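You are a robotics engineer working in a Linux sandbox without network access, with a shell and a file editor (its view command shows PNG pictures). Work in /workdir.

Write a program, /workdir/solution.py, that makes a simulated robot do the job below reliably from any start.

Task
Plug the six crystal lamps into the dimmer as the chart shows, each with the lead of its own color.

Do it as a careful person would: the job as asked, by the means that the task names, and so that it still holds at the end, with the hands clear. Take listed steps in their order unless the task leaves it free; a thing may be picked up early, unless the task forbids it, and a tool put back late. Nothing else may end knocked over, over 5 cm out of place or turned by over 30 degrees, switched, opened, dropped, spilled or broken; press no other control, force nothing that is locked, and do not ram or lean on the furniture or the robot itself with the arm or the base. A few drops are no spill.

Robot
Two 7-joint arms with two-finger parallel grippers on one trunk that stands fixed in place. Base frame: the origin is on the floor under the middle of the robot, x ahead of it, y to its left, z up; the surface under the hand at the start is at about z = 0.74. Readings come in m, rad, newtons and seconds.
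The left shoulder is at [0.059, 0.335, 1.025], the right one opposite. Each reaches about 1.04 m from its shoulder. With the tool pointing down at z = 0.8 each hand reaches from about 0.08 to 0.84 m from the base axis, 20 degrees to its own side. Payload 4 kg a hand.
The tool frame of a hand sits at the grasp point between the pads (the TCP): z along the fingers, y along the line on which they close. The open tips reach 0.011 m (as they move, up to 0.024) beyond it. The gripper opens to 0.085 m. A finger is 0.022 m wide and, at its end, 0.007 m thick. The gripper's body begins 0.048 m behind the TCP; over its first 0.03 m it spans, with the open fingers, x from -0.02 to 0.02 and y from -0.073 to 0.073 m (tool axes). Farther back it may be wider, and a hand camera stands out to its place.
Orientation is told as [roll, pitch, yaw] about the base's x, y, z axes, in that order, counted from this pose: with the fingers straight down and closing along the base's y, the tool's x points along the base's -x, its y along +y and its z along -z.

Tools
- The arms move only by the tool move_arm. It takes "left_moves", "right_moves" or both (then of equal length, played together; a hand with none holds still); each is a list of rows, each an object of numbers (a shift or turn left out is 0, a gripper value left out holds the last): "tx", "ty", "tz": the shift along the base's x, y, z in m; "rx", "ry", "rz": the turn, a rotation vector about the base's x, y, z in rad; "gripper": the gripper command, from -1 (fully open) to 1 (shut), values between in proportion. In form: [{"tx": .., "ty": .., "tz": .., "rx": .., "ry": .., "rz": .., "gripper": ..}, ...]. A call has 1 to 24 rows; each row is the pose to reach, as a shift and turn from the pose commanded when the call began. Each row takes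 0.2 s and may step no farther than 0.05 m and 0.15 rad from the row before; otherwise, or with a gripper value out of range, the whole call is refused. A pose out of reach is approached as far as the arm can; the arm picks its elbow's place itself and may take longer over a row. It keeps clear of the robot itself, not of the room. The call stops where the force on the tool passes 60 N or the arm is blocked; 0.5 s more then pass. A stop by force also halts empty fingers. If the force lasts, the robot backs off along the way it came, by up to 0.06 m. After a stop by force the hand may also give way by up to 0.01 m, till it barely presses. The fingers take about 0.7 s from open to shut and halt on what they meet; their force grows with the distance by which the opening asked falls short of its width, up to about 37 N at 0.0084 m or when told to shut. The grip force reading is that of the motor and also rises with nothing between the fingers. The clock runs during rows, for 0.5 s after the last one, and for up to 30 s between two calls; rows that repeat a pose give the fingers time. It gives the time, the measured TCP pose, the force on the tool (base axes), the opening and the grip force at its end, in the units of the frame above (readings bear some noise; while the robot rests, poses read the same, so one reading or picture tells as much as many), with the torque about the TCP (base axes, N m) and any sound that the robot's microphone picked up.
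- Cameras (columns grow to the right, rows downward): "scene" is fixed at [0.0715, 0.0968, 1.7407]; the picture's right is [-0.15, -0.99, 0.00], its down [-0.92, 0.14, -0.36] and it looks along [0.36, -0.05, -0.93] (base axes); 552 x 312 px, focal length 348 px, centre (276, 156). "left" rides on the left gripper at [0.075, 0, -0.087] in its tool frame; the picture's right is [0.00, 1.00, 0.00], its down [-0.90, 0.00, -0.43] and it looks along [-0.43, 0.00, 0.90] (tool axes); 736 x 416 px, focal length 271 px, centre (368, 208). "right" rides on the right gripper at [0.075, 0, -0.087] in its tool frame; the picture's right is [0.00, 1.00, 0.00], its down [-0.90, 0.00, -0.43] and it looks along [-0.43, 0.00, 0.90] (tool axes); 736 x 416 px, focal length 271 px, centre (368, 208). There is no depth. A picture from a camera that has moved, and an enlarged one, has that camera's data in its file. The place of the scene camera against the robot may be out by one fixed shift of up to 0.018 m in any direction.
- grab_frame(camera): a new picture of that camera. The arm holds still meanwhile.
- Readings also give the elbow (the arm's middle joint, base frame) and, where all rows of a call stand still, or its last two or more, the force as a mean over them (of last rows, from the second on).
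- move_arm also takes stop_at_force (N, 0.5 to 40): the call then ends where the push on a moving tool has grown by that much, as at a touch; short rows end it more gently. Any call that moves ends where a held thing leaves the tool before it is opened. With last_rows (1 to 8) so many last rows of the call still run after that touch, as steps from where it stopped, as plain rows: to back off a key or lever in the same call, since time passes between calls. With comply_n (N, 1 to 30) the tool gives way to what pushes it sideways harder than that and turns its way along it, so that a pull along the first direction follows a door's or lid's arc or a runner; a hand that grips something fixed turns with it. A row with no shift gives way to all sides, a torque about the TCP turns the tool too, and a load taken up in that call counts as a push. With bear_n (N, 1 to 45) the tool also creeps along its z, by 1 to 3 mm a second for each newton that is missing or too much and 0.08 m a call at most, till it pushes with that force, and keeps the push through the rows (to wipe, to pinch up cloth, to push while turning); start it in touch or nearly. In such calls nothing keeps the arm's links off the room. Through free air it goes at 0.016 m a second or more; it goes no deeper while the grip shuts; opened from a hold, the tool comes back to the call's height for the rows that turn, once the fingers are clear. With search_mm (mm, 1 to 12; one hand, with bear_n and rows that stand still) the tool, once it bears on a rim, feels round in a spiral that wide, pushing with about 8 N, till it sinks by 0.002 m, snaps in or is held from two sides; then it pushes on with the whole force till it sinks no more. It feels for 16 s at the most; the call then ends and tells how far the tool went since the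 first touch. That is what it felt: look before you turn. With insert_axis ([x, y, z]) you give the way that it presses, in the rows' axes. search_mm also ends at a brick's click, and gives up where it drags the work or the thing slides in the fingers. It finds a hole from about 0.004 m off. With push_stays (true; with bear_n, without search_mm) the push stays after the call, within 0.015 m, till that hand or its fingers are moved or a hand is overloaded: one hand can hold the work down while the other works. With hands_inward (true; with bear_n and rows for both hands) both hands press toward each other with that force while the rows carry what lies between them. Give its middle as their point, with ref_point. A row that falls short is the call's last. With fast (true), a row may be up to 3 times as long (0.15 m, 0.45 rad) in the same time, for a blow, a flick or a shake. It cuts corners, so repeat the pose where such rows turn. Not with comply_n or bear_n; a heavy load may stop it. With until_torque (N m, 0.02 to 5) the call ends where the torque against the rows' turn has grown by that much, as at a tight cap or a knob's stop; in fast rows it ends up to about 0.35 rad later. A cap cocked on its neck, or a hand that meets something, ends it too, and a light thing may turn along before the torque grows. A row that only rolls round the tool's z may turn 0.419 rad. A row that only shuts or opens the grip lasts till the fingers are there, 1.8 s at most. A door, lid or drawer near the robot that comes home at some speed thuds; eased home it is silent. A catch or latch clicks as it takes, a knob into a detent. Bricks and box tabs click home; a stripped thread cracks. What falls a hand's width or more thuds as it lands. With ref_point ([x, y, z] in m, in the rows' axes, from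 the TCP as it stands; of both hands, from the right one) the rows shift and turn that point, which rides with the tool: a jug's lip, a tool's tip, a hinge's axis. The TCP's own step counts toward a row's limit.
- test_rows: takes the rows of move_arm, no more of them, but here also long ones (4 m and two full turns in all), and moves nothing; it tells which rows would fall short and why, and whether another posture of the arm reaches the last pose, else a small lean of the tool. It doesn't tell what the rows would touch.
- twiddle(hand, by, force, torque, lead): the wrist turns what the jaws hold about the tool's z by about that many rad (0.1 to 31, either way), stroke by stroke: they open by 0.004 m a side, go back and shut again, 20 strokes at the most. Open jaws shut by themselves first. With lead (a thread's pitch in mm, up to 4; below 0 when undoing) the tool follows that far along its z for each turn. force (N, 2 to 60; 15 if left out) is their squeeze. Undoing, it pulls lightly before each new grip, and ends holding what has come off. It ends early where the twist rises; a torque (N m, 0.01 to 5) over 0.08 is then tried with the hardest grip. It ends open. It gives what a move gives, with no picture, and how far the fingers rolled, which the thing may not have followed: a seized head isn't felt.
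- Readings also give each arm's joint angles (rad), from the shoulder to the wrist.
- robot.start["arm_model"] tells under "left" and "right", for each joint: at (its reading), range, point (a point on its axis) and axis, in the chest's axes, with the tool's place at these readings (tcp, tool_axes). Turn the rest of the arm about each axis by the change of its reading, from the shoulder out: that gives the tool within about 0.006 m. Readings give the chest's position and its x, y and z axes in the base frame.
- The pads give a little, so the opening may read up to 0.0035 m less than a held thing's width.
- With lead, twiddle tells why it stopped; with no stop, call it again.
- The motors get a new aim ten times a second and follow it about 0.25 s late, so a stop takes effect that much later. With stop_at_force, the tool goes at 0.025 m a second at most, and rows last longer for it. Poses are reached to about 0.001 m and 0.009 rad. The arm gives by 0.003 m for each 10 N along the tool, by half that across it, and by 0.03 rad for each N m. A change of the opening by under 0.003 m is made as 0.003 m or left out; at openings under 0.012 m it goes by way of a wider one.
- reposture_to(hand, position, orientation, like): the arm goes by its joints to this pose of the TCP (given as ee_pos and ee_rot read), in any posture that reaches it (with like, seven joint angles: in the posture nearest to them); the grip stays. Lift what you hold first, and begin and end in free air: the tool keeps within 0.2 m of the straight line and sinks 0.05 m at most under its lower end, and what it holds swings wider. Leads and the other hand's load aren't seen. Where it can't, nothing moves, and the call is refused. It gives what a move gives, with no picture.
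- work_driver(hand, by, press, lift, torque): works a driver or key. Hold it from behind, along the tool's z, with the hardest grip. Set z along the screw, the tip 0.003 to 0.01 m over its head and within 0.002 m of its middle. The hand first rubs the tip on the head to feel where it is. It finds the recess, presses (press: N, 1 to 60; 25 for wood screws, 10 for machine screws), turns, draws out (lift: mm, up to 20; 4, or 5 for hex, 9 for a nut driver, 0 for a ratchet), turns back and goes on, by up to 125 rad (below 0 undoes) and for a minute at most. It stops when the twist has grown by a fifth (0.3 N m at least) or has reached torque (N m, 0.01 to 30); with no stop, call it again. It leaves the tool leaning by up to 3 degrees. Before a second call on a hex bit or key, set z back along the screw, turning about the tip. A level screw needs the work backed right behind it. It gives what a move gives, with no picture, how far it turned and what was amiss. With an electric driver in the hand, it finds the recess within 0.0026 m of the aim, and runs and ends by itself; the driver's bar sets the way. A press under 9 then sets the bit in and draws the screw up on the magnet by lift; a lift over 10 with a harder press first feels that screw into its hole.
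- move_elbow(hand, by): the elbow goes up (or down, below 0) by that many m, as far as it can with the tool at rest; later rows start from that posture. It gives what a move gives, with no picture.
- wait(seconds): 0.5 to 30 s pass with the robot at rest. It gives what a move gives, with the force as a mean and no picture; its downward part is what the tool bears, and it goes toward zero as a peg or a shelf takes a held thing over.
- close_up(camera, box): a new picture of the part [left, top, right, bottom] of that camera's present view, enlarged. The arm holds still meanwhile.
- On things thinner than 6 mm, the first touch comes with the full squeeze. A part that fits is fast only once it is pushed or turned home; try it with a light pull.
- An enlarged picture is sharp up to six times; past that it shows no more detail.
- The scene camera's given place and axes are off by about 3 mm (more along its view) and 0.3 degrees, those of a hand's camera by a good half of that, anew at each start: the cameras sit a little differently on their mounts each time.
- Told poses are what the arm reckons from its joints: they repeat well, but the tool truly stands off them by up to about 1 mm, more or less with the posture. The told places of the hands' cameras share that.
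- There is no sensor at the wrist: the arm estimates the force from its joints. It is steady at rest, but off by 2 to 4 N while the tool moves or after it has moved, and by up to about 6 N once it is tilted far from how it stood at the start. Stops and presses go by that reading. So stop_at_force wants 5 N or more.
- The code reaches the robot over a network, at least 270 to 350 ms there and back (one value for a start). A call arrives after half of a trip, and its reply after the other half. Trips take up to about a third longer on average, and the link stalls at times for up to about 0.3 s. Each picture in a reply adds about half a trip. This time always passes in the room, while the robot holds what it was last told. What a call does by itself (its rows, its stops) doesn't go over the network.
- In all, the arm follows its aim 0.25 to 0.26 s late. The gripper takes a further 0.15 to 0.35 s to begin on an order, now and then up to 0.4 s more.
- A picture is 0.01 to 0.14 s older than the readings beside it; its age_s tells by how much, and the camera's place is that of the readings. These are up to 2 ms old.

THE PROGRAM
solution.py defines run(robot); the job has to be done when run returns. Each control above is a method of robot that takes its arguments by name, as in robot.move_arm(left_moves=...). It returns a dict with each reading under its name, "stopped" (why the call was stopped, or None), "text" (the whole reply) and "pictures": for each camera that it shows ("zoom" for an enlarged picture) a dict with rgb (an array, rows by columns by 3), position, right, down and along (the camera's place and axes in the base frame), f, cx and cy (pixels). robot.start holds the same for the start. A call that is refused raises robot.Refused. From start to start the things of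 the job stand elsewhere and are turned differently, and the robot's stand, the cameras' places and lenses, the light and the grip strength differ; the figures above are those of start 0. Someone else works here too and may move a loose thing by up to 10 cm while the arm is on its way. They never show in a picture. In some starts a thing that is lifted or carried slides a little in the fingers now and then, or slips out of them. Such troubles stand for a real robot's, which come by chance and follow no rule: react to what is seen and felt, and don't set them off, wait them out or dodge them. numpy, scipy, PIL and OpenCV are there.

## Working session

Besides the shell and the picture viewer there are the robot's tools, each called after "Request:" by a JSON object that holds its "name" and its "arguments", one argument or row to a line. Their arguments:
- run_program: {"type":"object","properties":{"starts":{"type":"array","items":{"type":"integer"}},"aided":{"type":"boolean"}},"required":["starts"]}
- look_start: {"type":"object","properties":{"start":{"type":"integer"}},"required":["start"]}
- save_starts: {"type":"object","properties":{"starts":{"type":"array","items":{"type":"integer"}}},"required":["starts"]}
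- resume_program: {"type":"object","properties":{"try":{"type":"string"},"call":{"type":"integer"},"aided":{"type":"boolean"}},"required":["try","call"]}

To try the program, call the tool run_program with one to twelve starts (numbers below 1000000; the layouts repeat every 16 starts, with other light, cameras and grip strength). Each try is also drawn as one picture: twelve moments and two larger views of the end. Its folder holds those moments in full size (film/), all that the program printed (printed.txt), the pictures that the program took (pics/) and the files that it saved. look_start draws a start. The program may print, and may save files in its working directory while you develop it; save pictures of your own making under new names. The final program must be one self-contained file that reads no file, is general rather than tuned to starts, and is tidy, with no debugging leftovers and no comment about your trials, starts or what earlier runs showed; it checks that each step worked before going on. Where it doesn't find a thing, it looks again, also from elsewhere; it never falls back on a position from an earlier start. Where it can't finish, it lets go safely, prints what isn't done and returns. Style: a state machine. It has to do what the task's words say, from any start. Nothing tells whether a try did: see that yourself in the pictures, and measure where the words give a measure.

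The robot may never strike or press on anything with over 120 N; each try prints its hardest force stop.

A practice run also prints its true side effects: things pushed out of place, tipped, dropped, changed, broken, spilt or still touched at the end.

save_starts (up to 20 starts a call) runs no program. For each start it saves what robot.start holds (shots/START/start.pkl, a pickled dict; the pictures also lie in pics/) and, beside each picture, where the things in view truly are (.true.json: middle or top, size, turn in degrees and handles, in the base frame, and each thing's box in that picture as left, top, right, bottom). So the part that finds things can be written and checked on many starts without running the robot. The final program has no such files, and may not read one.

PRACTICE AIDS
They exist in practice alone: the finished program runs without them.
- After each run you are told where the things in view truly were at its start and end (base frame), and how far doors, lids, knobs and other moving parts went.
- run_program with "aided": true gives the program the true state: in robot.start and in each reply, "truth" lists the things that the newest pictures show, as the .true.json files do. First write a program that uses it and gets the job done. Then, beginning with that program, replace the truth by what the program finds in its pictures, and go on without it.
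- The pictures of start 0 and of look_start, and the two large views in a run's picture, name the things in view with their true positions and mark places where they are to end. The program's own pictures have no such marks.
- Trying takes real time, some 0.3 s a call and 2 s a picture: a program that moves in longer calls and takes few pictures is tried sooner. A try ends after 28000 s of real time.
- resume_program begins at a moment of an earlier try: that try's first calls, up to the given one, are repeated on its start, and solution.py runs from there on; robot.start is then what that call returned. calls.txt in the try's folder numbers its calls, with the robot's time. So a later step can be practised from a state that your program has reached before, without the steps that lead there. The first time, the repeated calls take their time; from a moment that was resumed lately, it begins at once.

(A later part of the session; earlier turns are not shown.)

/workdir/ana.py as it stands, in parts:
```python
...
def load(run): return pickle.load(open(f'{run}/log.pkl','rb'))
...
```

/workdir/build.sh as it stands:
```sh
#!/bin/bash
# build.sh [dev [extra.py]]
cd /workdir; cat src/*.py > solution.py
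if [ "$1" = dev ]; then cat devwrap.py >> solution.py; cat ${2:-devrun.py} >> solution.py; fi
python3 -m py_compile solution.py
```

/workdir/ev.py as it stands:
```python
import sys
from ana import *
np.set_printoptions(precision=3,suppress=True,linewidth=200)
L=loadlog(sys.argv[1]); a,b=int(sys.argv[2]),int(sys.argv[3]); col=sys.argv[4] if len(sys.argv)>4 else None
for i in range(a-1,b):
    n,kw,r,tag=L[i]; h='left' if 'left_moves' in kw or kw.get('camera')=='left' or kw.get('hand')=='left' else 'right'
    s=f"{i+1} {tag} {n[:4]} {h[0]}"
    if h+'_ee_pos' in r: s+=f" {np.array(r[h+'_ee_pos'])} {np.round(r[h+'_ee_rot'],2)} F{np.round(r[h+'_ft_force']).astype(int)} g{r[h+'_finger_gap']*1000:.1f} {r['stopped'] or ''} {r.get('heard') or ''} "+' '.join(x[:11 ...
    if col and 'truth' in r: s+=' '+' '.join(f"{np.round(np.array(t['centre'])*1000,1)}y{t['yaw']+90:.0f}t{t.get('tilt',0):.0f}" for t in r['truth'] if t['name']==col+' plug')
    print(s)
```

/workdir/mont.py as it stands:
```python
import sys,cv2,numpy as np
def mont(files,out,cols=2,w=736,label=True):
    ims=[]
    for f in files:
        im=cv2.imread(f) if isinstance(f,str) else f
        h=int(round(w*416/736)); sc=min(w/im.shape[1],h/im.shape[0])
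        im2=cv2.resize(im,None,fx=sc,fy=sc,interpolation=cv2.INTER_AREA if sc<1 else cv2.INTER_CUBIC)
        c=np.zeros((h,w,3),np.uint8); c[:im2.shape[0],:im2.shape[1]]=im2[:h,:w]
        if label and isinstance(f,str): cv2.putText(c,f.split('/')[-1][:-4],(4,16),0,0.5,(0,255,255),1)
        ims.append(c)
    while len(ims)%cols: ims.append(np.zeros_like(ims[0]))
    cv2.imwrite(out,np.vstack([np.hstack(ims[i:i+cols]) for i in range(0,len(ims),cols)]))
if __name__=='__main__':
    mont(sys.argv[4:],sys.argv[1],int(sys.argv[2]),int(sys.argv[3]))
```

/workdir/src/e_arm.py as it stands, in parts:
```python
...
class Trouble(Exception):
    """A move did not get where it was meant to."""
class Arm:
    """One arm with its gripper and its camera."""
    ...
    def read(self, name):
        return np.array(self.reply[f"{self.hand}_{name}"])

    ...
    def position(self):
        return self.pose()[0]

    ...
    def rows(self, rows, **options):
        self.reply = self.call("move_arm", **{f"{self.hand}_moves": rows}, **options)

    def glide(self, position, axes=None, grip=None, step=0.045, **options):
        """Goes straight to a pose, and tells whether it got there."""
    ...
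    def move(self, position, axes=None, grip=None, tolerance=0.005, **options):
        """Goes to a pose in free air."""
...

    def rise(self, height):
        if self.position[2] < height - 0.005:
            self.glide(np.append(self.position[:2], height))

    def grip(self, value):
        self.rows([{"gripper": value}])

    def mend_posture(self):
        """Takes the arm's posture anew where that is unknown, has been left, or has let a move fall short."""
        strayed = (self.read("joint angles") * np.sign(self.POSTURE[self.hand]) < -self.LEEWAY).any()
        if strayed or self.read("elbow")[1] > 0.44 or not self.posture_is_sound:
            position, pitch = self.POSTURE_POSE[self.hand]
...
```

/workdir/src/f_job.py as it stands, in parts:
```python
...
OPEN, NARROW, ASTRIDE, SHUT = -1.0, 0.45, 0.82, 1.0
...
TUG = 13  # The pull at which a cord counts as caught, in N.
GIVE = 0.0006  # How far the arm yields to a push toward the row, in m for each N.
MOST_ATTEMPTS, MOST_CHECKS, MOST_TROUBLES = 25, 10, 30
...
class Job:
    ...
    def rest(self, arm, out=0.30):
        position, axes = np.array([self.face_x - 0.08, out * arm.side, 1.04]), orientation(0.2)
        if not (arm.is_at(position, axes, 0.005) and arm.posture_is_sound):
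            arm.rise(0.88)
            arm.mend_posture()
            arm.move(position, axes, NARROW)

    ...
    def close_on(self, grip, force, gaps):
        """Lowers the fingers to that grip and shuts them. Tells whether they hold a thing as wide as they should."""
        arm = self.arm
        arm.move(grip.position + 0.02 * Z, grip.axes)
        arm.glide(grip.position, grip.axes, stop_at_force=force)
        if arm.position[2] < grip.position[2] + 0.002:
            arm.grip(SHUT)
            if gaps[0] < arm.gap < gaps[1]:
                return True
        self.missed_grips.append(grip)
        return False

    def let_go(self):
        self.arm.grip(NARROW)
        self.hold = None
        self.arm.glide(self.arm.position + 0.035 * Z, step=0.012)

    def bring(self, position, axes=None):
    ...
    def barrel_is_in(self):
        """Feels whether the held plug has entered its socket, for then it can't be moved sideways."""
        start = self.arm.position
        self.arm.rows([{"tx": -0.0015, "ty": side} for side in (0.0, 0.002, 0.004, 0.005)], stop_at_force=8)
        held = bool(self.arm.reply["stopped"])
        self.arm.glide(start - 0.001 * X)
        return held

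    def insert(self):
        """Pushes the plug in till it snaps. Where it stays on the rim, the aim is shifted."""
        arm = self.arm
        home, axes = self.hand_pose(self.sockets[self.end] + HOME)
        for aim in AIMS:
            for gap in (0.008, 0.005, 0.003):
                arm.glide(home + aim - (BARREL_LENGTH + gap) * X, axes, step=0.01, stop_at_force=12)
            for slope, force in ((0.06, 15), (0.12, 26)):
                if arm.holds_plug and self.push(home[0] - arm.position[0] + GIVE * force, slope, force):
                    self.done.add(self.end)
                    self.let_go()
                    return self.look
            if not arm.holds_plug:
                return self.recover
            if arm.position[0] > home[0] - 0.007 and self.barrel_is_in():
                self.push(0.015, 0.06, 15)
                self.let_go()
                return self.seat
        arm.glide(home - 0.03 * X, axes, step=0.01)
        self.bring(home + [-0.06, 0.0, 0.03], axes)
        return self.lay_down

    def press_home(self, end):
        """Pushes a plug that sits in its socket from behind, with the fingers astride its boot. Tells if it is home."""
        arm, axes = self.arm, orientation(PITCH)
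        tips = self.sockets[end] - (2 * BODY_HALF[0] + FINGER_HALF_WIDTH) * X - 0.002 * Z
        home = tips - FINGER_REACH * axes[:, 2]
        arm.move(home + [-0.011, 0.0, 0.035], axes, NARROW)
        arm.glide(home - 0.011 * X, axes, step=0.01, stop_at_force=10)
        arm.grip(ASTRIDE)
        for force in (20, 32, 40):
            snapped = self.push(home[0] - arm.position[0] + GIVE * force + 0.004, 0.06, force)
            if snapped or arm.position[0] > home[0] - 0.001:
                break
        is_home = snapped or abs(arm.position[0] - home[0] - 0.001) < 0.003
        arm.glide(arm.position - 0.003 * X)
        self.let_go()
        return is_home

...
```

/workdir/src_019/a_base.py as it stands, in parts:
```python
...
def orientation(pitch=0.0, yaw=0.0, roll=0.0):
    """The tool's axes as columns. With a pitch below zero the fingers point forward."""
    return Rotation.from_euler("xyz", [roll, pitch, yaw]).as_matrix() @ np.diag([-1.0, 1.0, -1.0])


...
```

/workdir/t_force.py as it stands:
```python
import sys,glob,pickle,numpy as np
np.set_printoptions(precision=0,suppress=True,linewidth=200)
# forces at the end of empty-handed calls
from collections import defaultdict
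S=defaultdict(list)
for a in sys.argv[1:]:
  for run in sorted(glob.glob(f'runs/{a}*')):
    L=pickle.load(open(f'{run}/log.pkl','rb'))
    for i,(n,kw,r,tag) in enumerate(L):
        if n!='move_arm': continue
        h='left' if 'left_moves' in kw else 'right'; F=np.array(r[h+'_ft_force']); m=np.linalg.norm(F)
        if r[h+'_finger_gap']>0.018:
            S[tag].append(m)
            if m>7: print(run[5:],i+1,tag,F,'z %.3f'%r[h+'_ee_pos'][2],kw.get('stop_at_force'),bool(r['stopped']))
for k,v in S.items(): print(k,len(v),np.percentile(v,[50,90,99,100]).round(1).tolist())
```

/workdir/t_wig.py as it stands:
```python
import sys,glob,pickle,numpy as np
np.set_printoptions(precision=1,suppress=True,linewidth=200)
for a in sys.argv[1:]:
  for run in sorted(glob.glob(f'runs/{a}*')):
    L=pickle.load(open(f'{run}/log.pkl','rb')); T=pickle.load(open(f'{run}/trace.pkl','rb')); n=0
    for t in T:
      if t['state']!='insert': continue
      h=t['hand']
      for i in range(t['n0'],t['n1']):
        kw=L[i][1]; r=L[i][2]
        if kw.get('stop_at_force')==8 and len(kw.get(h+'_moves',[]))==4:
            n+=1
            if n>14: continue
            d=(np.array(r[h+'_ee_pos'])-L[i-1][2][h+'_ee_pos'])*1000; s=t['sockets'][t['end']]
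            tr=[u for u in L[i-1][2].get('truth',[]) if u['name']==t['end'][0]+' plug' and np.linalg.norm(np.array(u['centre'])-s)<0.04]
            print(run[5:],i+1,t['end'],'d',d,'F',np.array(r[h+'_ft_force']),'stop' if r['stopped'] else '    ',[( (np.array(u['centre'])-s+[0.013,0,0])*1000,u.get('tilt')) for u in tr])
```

```bash
cd /workdir && cat exp.py; cat ana.py | head -60; python3 ev.py 025_start128 319 328; python3 ev.py 019_start10 369 377;  python3 ev.py 024_start102 244 252; python3 ev.py 025_start133 289 296
```

```text
def run(robot):
    np.set_printoptions(precision=1,suppress=True,linewidth=200)
    S=[]; arm=Arm(robot,'left',S); arm.rows([{}])
    def truth(tag):
        r=robot.close_up(camera='left',box=[168,60,568,286]); p=arm.position
        print(tag,'z%.1f'%(p[2]*1000),'F',arm.read('ft_force'),'g%.1f'%(arm.gap*1000),[(t['name'][:3],((t['centre']-p)*1000).round(1).tolist(),round(t['yaw']+90),round(t['tilt'])) for t in r['truth'] if 'plug' in t['name'] and np.linalg.norm(t['centre']-p)<0.075])
    truth('blocked'); top=arm.position; axes=arm.axes
    arm.rows([{'tz':-0.003}]); truth('pressed')
    arm.rows([{'tz':-0.001,'gripper':0.2},{'tz':-0.002,'gripper':0.0},{'tz':-0.002},{'tz':-0.002},{'tz':-0.002}]); truth('spread')
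    arm.glide(top+0.01*Z,axes); arm.grip(NARROW); truth('up')
    arm.glide(np.append(top[:2],0.769),axes,stop_at_force=12); truth('down')
    arm.grip(SHUT); truth('shut')
import pickle,numpy as np,cv2,json
def load(run): return pickle.load(open(f'{run}/log.pkl','rb'))
def pics(log): return [p for t,r in log for c,p in r.get('pictures',{}).items()]
def pic(path):
    p=json.load(open(path+'.json')); p={k:(np.array(v) if isinstance(v,list) else v) for k,v in p.items()}
    p['rgb']=cv2.imread(path+'.png')[:,:,::-1].copy(); return p
def ray(p,u,v):
    d=p['along']+p['right']*(u-p['cx'])/p['f']+p['down']*(v-p['cy'])/p['f']; return d/np.linalg.norm(d)
def proj(p,X):
    d=np.asarray(X)-p['position']; z=d@p['along']
    return np.stack([p['cx']+p['f']*(d@p['right'])/z,p['cy']+p['f']*(d@p['down'])/z],-1)
def tri(obs):
    A=np.zeros((3,3));b=np.zeros(3)
    for p,u,v in obs:
        d=ray(p,u,v);M=np.eye(3)-np.outer(d,d);A+=M;b+=M@p['position']
    X=np.linalg.solve(A,b); return X,[np.round(proj(p,X)-[u,v],1).tolist() for p,u,v in obs]
def rect(p,o,a,b,w,h,res):
    i,j=np.meshgrid(np.arange(w),np.arange(h))
    X=np.array(o)+i[...,None]*res*np.array(a)+j[...,None]*res*np.array(b)
    uv=proj(p,X).astype(np.float32)
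    return cv2.remap(p['rgb'],uv[...,0]-.5,uv[...,1]-.5,cv2.INTER_CUBIC)
def loadlog(run):
    L=pickle.load(open(f'runs/{run}/log.pkl','rb'))
    for n,kw,r,tag in L:
        for p in r['pictures'].values(): p['rgb']=cv2.imdecode(np.frombuffer(p['rgb'],np.uint8),1)
    return L
def extra(r): return [l for l in r['text'].split('\n') if not (l.startswith(('left_','right_','time','chest','stops so','hardest')) or 'joints allow' in l)]

def add_twists(L,run,Arm):
    import types,re
    st=int(re.search(r'start(\d+)',run).group(1)); S0=pickle.load(open(f'shots/{st%16}/start.pkl','rb')); last=S0
    for n,kw,r,tag in L:
        if 'left_ee_pos' in r: last=r
        if n in('grab_frame','close_up'):
            a=Arm(types.SimpleNamespace(start=S0),kw['camera'],[]); a.reply=last
            for p in r['pictures'].values(): p['twists']=a.twists()
319 tow move l [0.408 0.019 0.765] [ 0.   -0.1  -0.74] F[-1  1 -2] g22.9   
320 tow move l [0.408 0.019 0.765] [ 0.   -0.1  -0.74] F[-1  1 -2] g2.3   
321 tow move l [0.408 0.019 0.769] [ 0.   -0.1  -0.74] F[ 0  1 -2] g2.3   
322 tow move l [0.372 0.054 0.77 ] [ 0.   -0.11 -0.74] F[ 8 -5 -1] g2.3   
323 tow move l [0.376 0.054 0.772] [ 0.   -0.12 -0.73] F[ 3  1 -1] g23.2   
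324 tow move l [0.373 0.055 0.804] [-0.   -0.11 -0.74] F[ 9 -4 -3] g23.5   
325 look move l [0.383 0.054 0.875] [ 0.02 -0.14 -0.73] F[ 31  -6 -22] g22.0   
326 look move l [0.452 0.302 1.044] [-0.03  0.24 -0.02] F[-1  1 -1] g23.2   
327 look move l [0.467 0.299 1.04 ] [0.   0.21 0.  ] F[ 0  0 -2] g23.2   
328 look grab l
369 tow move l [0.442 0.179 0.766] [-0.   -0.1  -0.55] F[0 1 3] g2.4   
370 tow move l [0.442 0.179 0.769] [-0.   -0.1  -0.55] F[2 0 2] g2.4   
371 tow move l [0.394 0.208 0.769] [-0.   -0.1  -0.55] F[ 2  0 -1] g2.4   
372 tow move l [0.394 0.208 0.768] [-0.   -0.1  -0.55] F[ 1  0 -1] g23.1   
373 tow move l [0.395 0.208 0.804] [-0.   -0.1  -0.55] F[1 0 2] g23.6   
374 look move l [0.399 0.21  0.877] [ 0.01 -0.12 -0.55] F[ 13   1 -12] g22.8   
375 look move l [0.412 0.298 1.044] [-0.01  0.21  0.  ] F[1 0 2] g23.6   
376 look move l [0.416 0.299 1.04 ] [-0.   0.2  0. ] F[0 2 2] g23.6   
377 look grab l
244 tow move l [ 0.404 -0.021  0.766] [ 0.   -0.1  -0.31] F[2 2 1] g2.3   
245 tow move l [ 0.404 -0.021  0.768] [ 0.   -0.1  -0.31] F[2 2 0] g2.3   
246 tow move l [ 0.38  -0.013  0.769] [ 0.   -0.1  -0.31] F[2 0 1] g2.3   
247 tow move l [ 0.381 -0.013  0.769] [ 0.   -0.1  -0.31] F[2 0 1] g22.8   
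248 tow move l [ 0.381 -0.013  0.804] [-0.   -0.1  -0.31] F[2 1 0] g22.8   
249 look move l [ 0.393 -0.009  0.874] [ 0.01 -0.12 -0.3 ] F[ 22   3 -15] g23.7   
250 look move l [0.454 0.296 1.046] [-0.02  0.23 -0.01] F[ 0  0 -1] g23.2   
251 look move l [0.467 0.299 1.039] [0.  0.2 0. ] F[ 1  2 -1] g23.2   
252 look grab l
289 tow move l [0.408 0.042 0.765] [ 0.   -0.1   1.26] F[1 0 1] g2.4   
290 tow move l [0.409 0.041 0.769] [ 0.   -0.1   1.26] F[0 1 0] g2.4   
291 tow move l [ 0.379 -0.016  0.769] [-0.01 -0.11  1.25] F[9 8 2] g2.4   
292 tow move l [ 0.383 -0.013  0.77 ] [-0.01 -0.12  1.25] F[3 2 1] g24.0   
293 tow move l [ 0.377 -0.017  0.804] [-0.   -0.11  1.26] F[ 7  8 -2] g24.9   
294 look move l [ 0.373 -0.02   0.88 ] [-0.   -0.1   1.25] F[ 1  2 -1] g24.4   
295 look move l [0.466 0.3   1.042] [ 0.    0.21 -0.01] F[-1  1 -1] g23.5   
296 look grab l
```

```bash
cd /workdir && cat > exp.py <<'E'
def run(robot):
    np.set_printoptions(precision=1,suppress=True,linewidth=200)
    S=[]; arm=Arm(robot,'left',S); arm.rows([{}]); R=Arm(robot,'right',S); R.reply=arm.reply
    p=arm.position
    R.move(np.array([p[0]-0.02,p[1]-0.28,0.93]),orientation(-0.1))
    R.move(np.array([p[0]-0.0,p[1]-0.17,0.88]),orientation(-0.9,1.2),OPEN)
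    def show(tag):
        cv2.imwrite(f'x_{tag}_r.png',robot.grab_frame(camera='right')['pictures']['right']['rgb'][::-1,::-1,::-1])
        cv2.imwrite(f'x_{tag}_l.png',robot.grab_frame(camera='left')['pictures']['left']['rgb'][::-1,::-1,::-1])
        print(tag,(arm.position*1000),'F',arm.read('ft_force'),'g%.1f'%(arm.gap*1000),arm.reply['stopped'],S)
    show('0')
    arm.glide(np.append(p[:2],0.9),stop_at_force=8); show('1')
    pull=arm.read('ft_force'); arm.glide(arm.position+0.03*pull/np.linalg.norm(pull),stop_at_force=10); show('2')
    arm.glide(np.append(arm.position[:2],0.95),stop_at_force=8); show('3')
E
./build.sh dev exp.py
```

```text
(no output)
```

Request:
{"name": "resume_program", "arguments": {
  "try": "024_start102",
  "call": 248
}}

```text
start 102: the program ran to its end; ended at 495 s after 14 calls; force stops 0; side effects: none; picture: runs/026_start102/film.png
truly, at the start (base frame, m): yellow lead middle [0.356, 0.232, 0.743]; yellow plug middle [0.431, 0.322, 0.746], turned -56.0 degrees; yellow plug middle [0.469, 0.266, 0.746], turned -58.0 degrees; purple lead middle [0.348, 0.16, 0.745]; purple plug middle [0.456, 0.209, 0.746], turned -82.0 degrees; purple plug middle [0.463, 0.142, 0.747], turned -80.0 degrees; pink lead middle [0.388, 0.081, 0.744]; pink plug middle [0.504, 0.062, 0.746], turned -117.0 degrees; pink plug middle [0.474, 0.001, 0.746], turned -117.0 degrees; green lead middle [0.382, -0.124, 0.743]; green plug middle [0.489, -0.173, 0.746], turned -98.0 degrees; green plug middle [0.499, -0.106, 0.746], turned -98.0 degrees; white lead middle [0.265, -0.119, 0.742]; white plug middle [0.357, -0.192, 0.746], turned -111.0 degrees; white plug middle [0.382, -0.129, 0.747], turned -111.0 degrees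; blue lead middle [0.333, -0.443, 0.743]
truly, at the end (base frame, m): yellow lead middle [0.356, 0.232, 0.743]; yellow plug middle [0.431, 0.322, 0.746], turned -56.0 degrees; yellow plug middle [0.469, 0.266, 0.746], turned -58.0 degrees; purple lead middle [0.373, 0.062, 0.743]; purple plug middle [0.456, 0.206, 0.746], turned -46.0 degrees; purple plug middle [0.466, -0.002, 0.749], turned -47.0 degrees; pink lead middle [0.436, -0.107, 0.754]; pink plug middle [0.534, -0.011, 0.77], turned -90.0 degrees; pink plug middle [0.534, -0.225, 0.77], turned -91.0 degrees; green lead middle [0.433, -0.009, 0.755]; green plug middle [0.533, -0.109, 0.77], turned -92.0 degrees; green plug middle [0.533, 0.104, 0.77], turned -86.0 degrees; white lead middle [0.449, -0.283, 0.754]; white plug middle [0.534, -0.425, 0.77], turned -90.0 degrees; white plug middle [0.534, -0.143, 0.77], turned -90.0 degrees; blue lead middle [0.449, -0.184, 0.755]
0 [381.  -13.  803.6] F [ 1.7  0.8 -0.5] g22.8 None []
1 [386.1 -10.4 844.2] F [ 5.   2.  -1.4] g22.8 stopped in row 2 (left hand): the force on the tool changed by as much as was asked; the commanded pose now lies on the row's line, as far along as the tool got []
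2 [411.5  -1.3 836.4] F [ 0.8  1.2 -1. ] g23.2 None []
3 [411.3  -0.5 950.5] F [1.3 1.2 0.2] g23.2 None []
```

```bash
cd /workdir && ls runs/026_start102 && python3 - <<'E'
import cv2
from mont import mont
ims=[cv2.imread(f'runs/026_start102/x_{t}_{c}.png') for t in '0123' for c in 'rl']
mont(ims,'v/a.png',2,736,False)
E
```

```text
calls.txt
film
film.png
pics
printed.txt
solution.py
x_0_l.png
x_0_r.png
x_1_l.png
x_1_r.png
x_2_l.png
x_2_r.png
x_3_l.png
x_3_r.png
```

View /workdir/v/a.png

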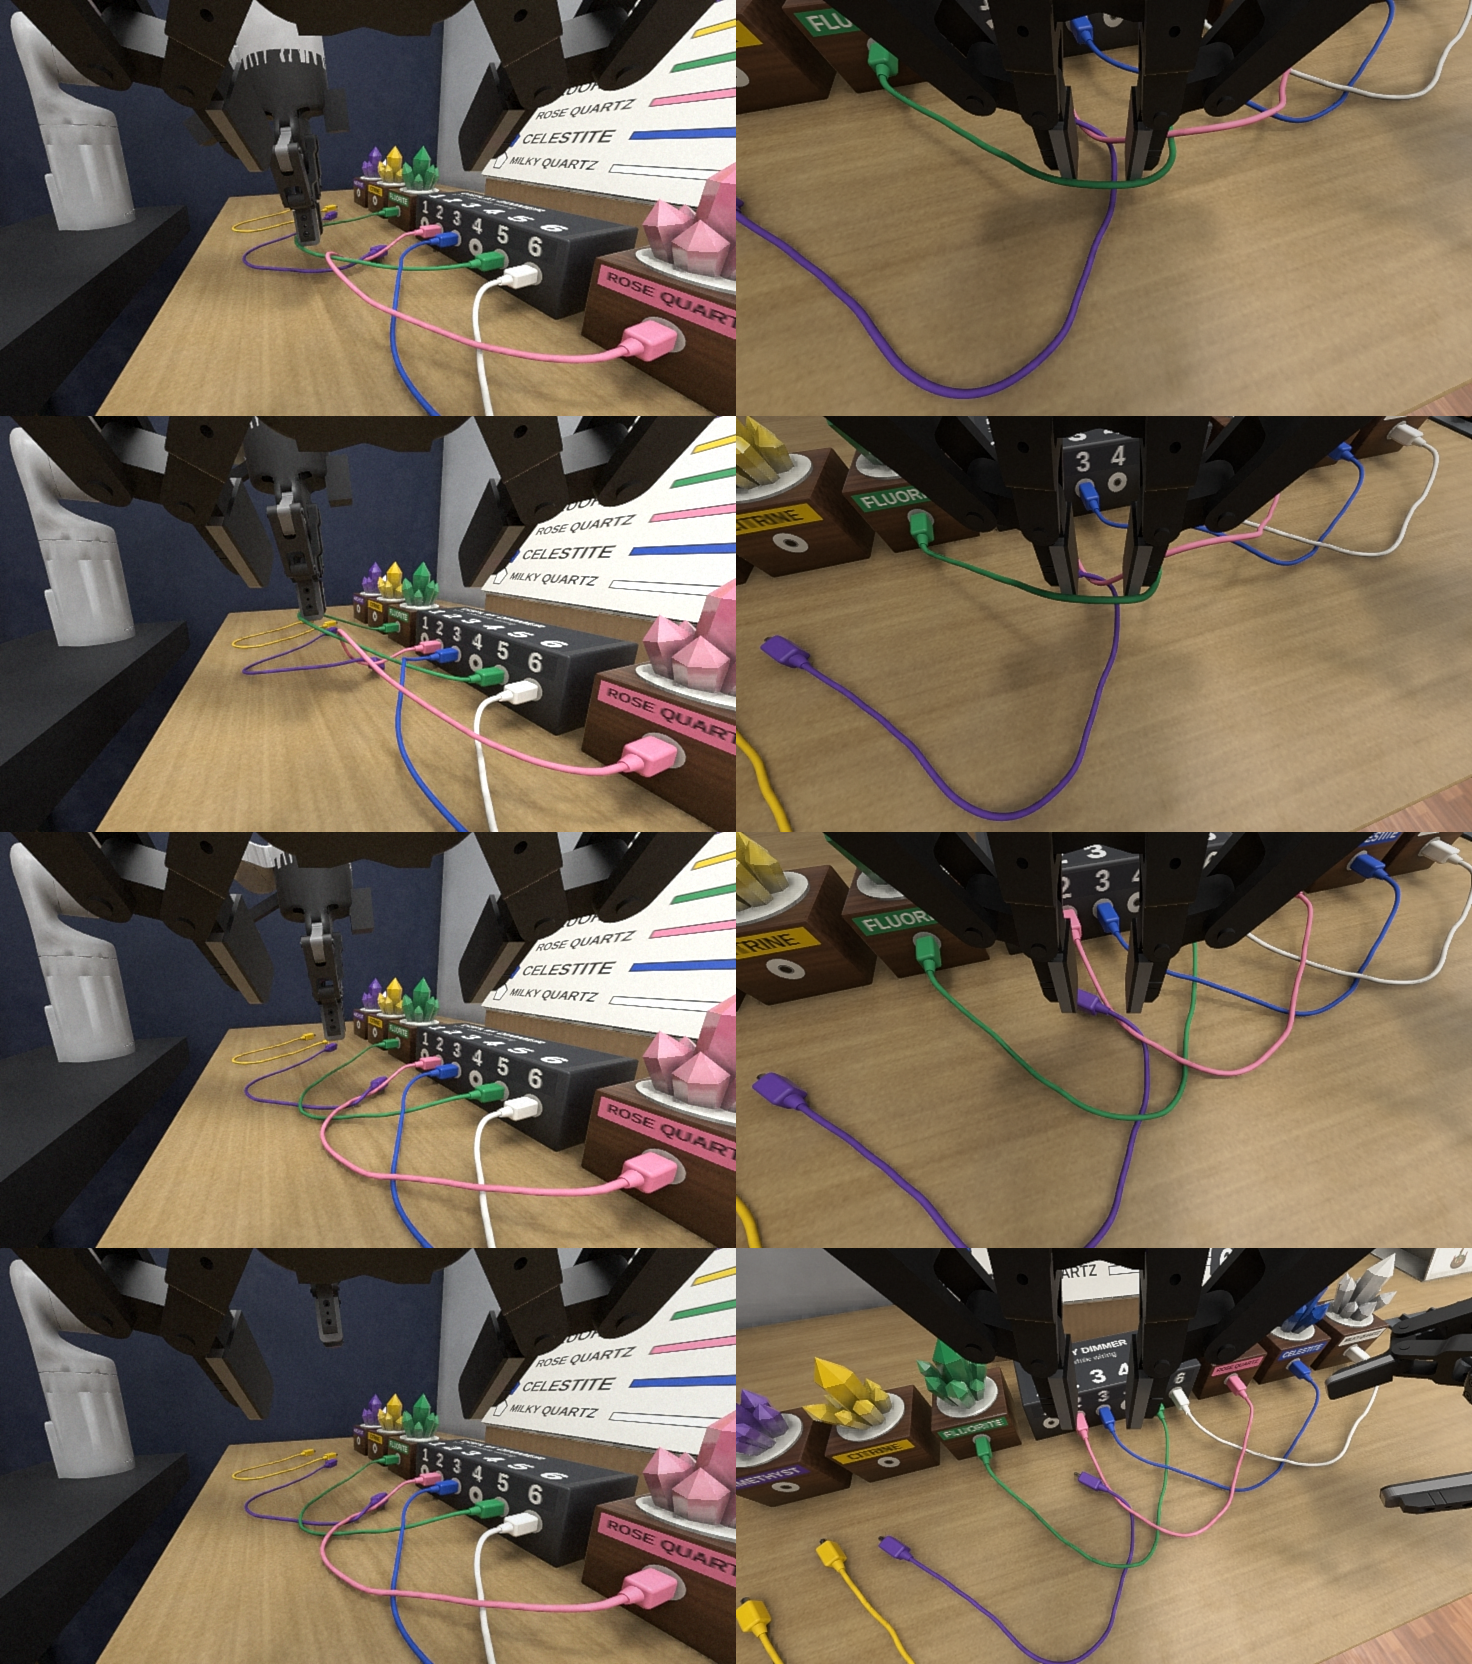

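```bash
cd /workdir && python3 - <<'E'
p='src/e_arm.py'; s=open(p).read()
old=s[s.index("    def rise(self, height):"):s.index("    def grip(self, value):")]
new='''    def rise(self, height):
        """Lifts the empty hand. Where a cord clings to the fingers, the hand yields to its pull till it drops off."""
        for _ in range(5):
            self.glide(np.append(self.position[:2], height), stop_at_force=8)
            if not self.reply["stopped"]:
                return
            pull = self.read("ft_force")
            self.glide(self.position + 0.03 * pull / (np.linalg.norm(pull) + 0.1), stop_at_force=10)
        raise Trouble("a cord clings to the fingers")

'''
s=s.replace(old,new); open(p,'w').write(s)
p='src/f_job.py'; s=open(p).read()
s=s.replace('''            arm.rise(0.88)
''','''            if arm.position[2] < CLEAR_Z - 0.01:
                arm.rise(CLEAR_Z)
''')
s=s.replace('''GIVE = 0.0006''','''CLEAR_Z = 0.96  # The height from which no plugged cord reaches up to the fingers.
GIVE = 0.0006''')
s=s.replace('''        self.arm.glide(self.arm.position + 0.035 * Z, step=0.012)
''','''        self.arm.rise(self.arm.position[2] + 0.035)
''')
s=s.replace('''        arm.move(grip.position + 0.02 * Z, grip.axes)
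''','''        arm.move(grip.position + 0.02 * Z, grip.axes, stop_at_force=TUG)
''')
s=s.replace('''        arm.move(home + [-0.011, 0.0, 0.035], axes, NARROW)
''','''        arm.move(home + [-0.011, 0.0, 0.035], axes, NARROW, stop_at_force=TUG)
''')
old=s[s.index("        start = self.arm.position\n        self.arm.rows([{\"tx\": -0.0015"):s.index("    def insert(self):")]
new='''        start = self.arm.position
        self.arm.rows([{"tx": -0.0015, "ty": side} for side in (0.0, 0.002, 0.004)])
        moved = self.arm.position[1] - start[1]
        self.arm.rows([{"ty": -0.004}])
        return moved < 0.002

'''
s=s.replace(old,new)
s=s.replace("            if arm.position[0] > home[0] - 0.007 and self.barrel_is_in():","            if self.barrel_is_in():")
open(p,'w').write(s)
E
./build.sh; awk 'length>120' solution.py; python3 ev.py 025_start144 1151 1166 purple | cut -c1-90,230-; python3 pv.py 025_start144:1151 025_start144:1225 025_start144:1297 025_start144:1406
```

```text
1151 approach grab l [533. 355. 770.]y2t90 [480.  92. 755.]y-54t52
1152 grasp move l [0.476 0.092 0.789] [ 0.   -0.11  0.3 ] F[1 2 0] g22.8    [533. 355. 770
1153 grasp move l [0.477 0.093 0.77 ] [-0.   -0.1   0.29] F[0 2 1] g22.8    [533. 355. 770
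1154 grasp move l [0.476 0.093 0.77 ] [ 0.   -0.09  0.29] F[1 1 1] g13.2    [533. 355. 770
1155 grasp move l [0.476 0.093 0.8  ] [ 0.   -0.09  0.29] F[0 0 0] g13.2    [533. 355. 770
1156 carry move l [0.461 0.093 0.833] [ 0.   -0.09  0.29] F[ 0 -1  0] g13.2    [533. 355. 
1157 carry move l [0.461 0.073 0.833] [-0.  -0.1  0. ] F[2 1 0] g13.2    [533. 355. 770.]y
1158 carry move l [0.505 0.074 0.813] [-0.  -0.1 -0. ] F[ 0  1 -1] g13.2    [533. 355. 770
1159 insert move l [0.509 0.073 0.795] [ 0.01 -0.11 -0.  ] F[0 2 2] g13.2    [533. 355. 77
1160 insert move l [0.513 0.073 0.794] [ 0.   -0.09  0.01] F[0 1 0] g13.2    [533. 355. 77
1161 insert move l [0.514 0.073 0.794] [-0.  -0.1 -0. ] F[-1  1  1] g13.2    [533. 355. 77
1162 insert move l [0.527 0.074 0.796] [ 0.   -0.09 -0.  ] F[-4  1  0] g13.2 stopped in ro tool got   [533. 355. 770.]y2t91 [529.  74. 781.]y268t52
1163 insert move l [0.53  0.073 0.798] [ 0.   -0.07 -0.  ] F[-26   6  10] g13.2    [533. 3
1164 insert move l [0.528 0.073 0.797] [-0.  -0.1 -0. ] F[-2  1  0] g13.2    [533. 355. 77
1165 insert move l [0.526 0.077 0.798] [-0.  -0.1 -0. ] F[-3  0  1] g13.2    [533. 355. 77
1166 insert move l [0.527 0.074 0.797] [ 0.  -0.1 -0. ] F[-3  0  0] g13.2    [533. 355. 77
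```

View /workdir/v/a.png

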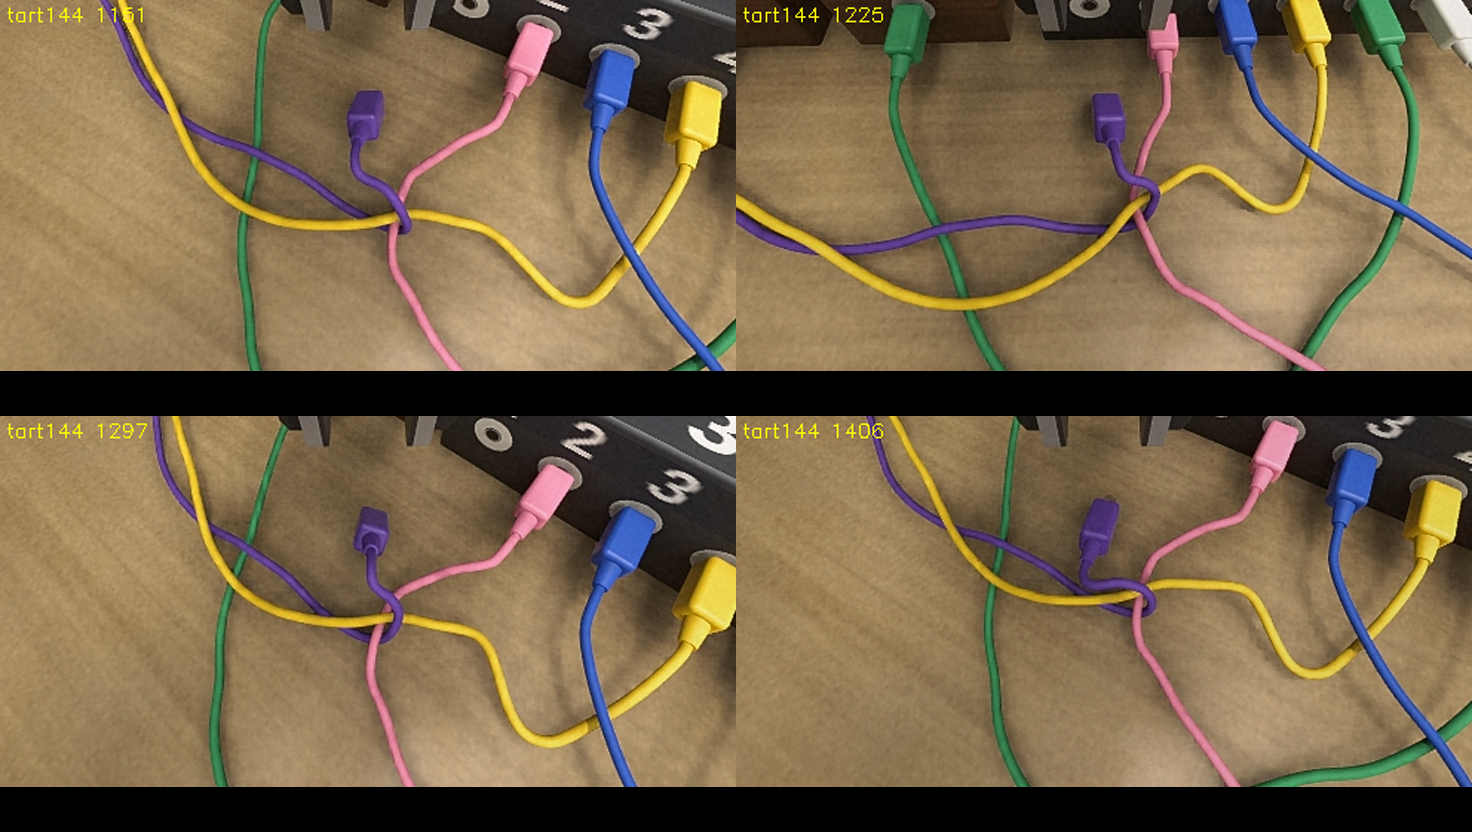

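```bash
cd /workdir && cat > t_tilt0.py <<'E'
import sys,glob,pickle,numpy as np
from collections import defaultdict
S=defaultdict(list)
for a in sys.argv[1:]:
  for run in sorted(glob.glob(f'runs/{a}*')):
    if run.endswith('025_start144'): continue
    L=pickle.load(open(f'{run}/log.pkl','rb')); T=pickle.load(open(f'{run}/trace.pkl','rb'))
    for k,t in enumerate(T):
      if t['state']!='insert': continue
      r=L[t['n0']+2][2]; s=t['sockets'][t['end']]
      tr=[u for u in r.get('truth',[]) if u['name']==t['end'][0]+' plug' and np.linalg.norm(np.array(u['centre'])-s)<0.05]
      if not tr: continue
      tl=tr[0]['tilt']-90; ok=t['end'] in t['done']
      S[int(np.round(tl/3))*3].append(ok)
      if not ok: print(run[5:],t['n0'],t['end'],tl,np.round((tr[0]['centre']-s)*1000,1),T[k+1]['state'])
for k in sorted(S): print(k,len(S[k]),sum(S[k]))
E
python3 t_tilt0.py 019_ 020_ 024_ 025_
```

```text
019_start14 186 ('purple', 'port') -10 [-25.1  -0.3   4. ] seat
020_start110 186 ('purple', 'port') -10 [-26.6  -0.6   3. ] lay_down
025_start112 265 ('yellow', 'port') 6 [-24.9   1.    0. ] seat
025_start128 342 ('purple', 'lamp') 11 [-31.9  -0.2  16. ] lay_down
-9 2 0
-3 6 6
0 346 346
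3 18 18
6 3 2
12 1 0
```

```bash
cd /workdir && ./build.sh dev
```

```text
(no output)
```

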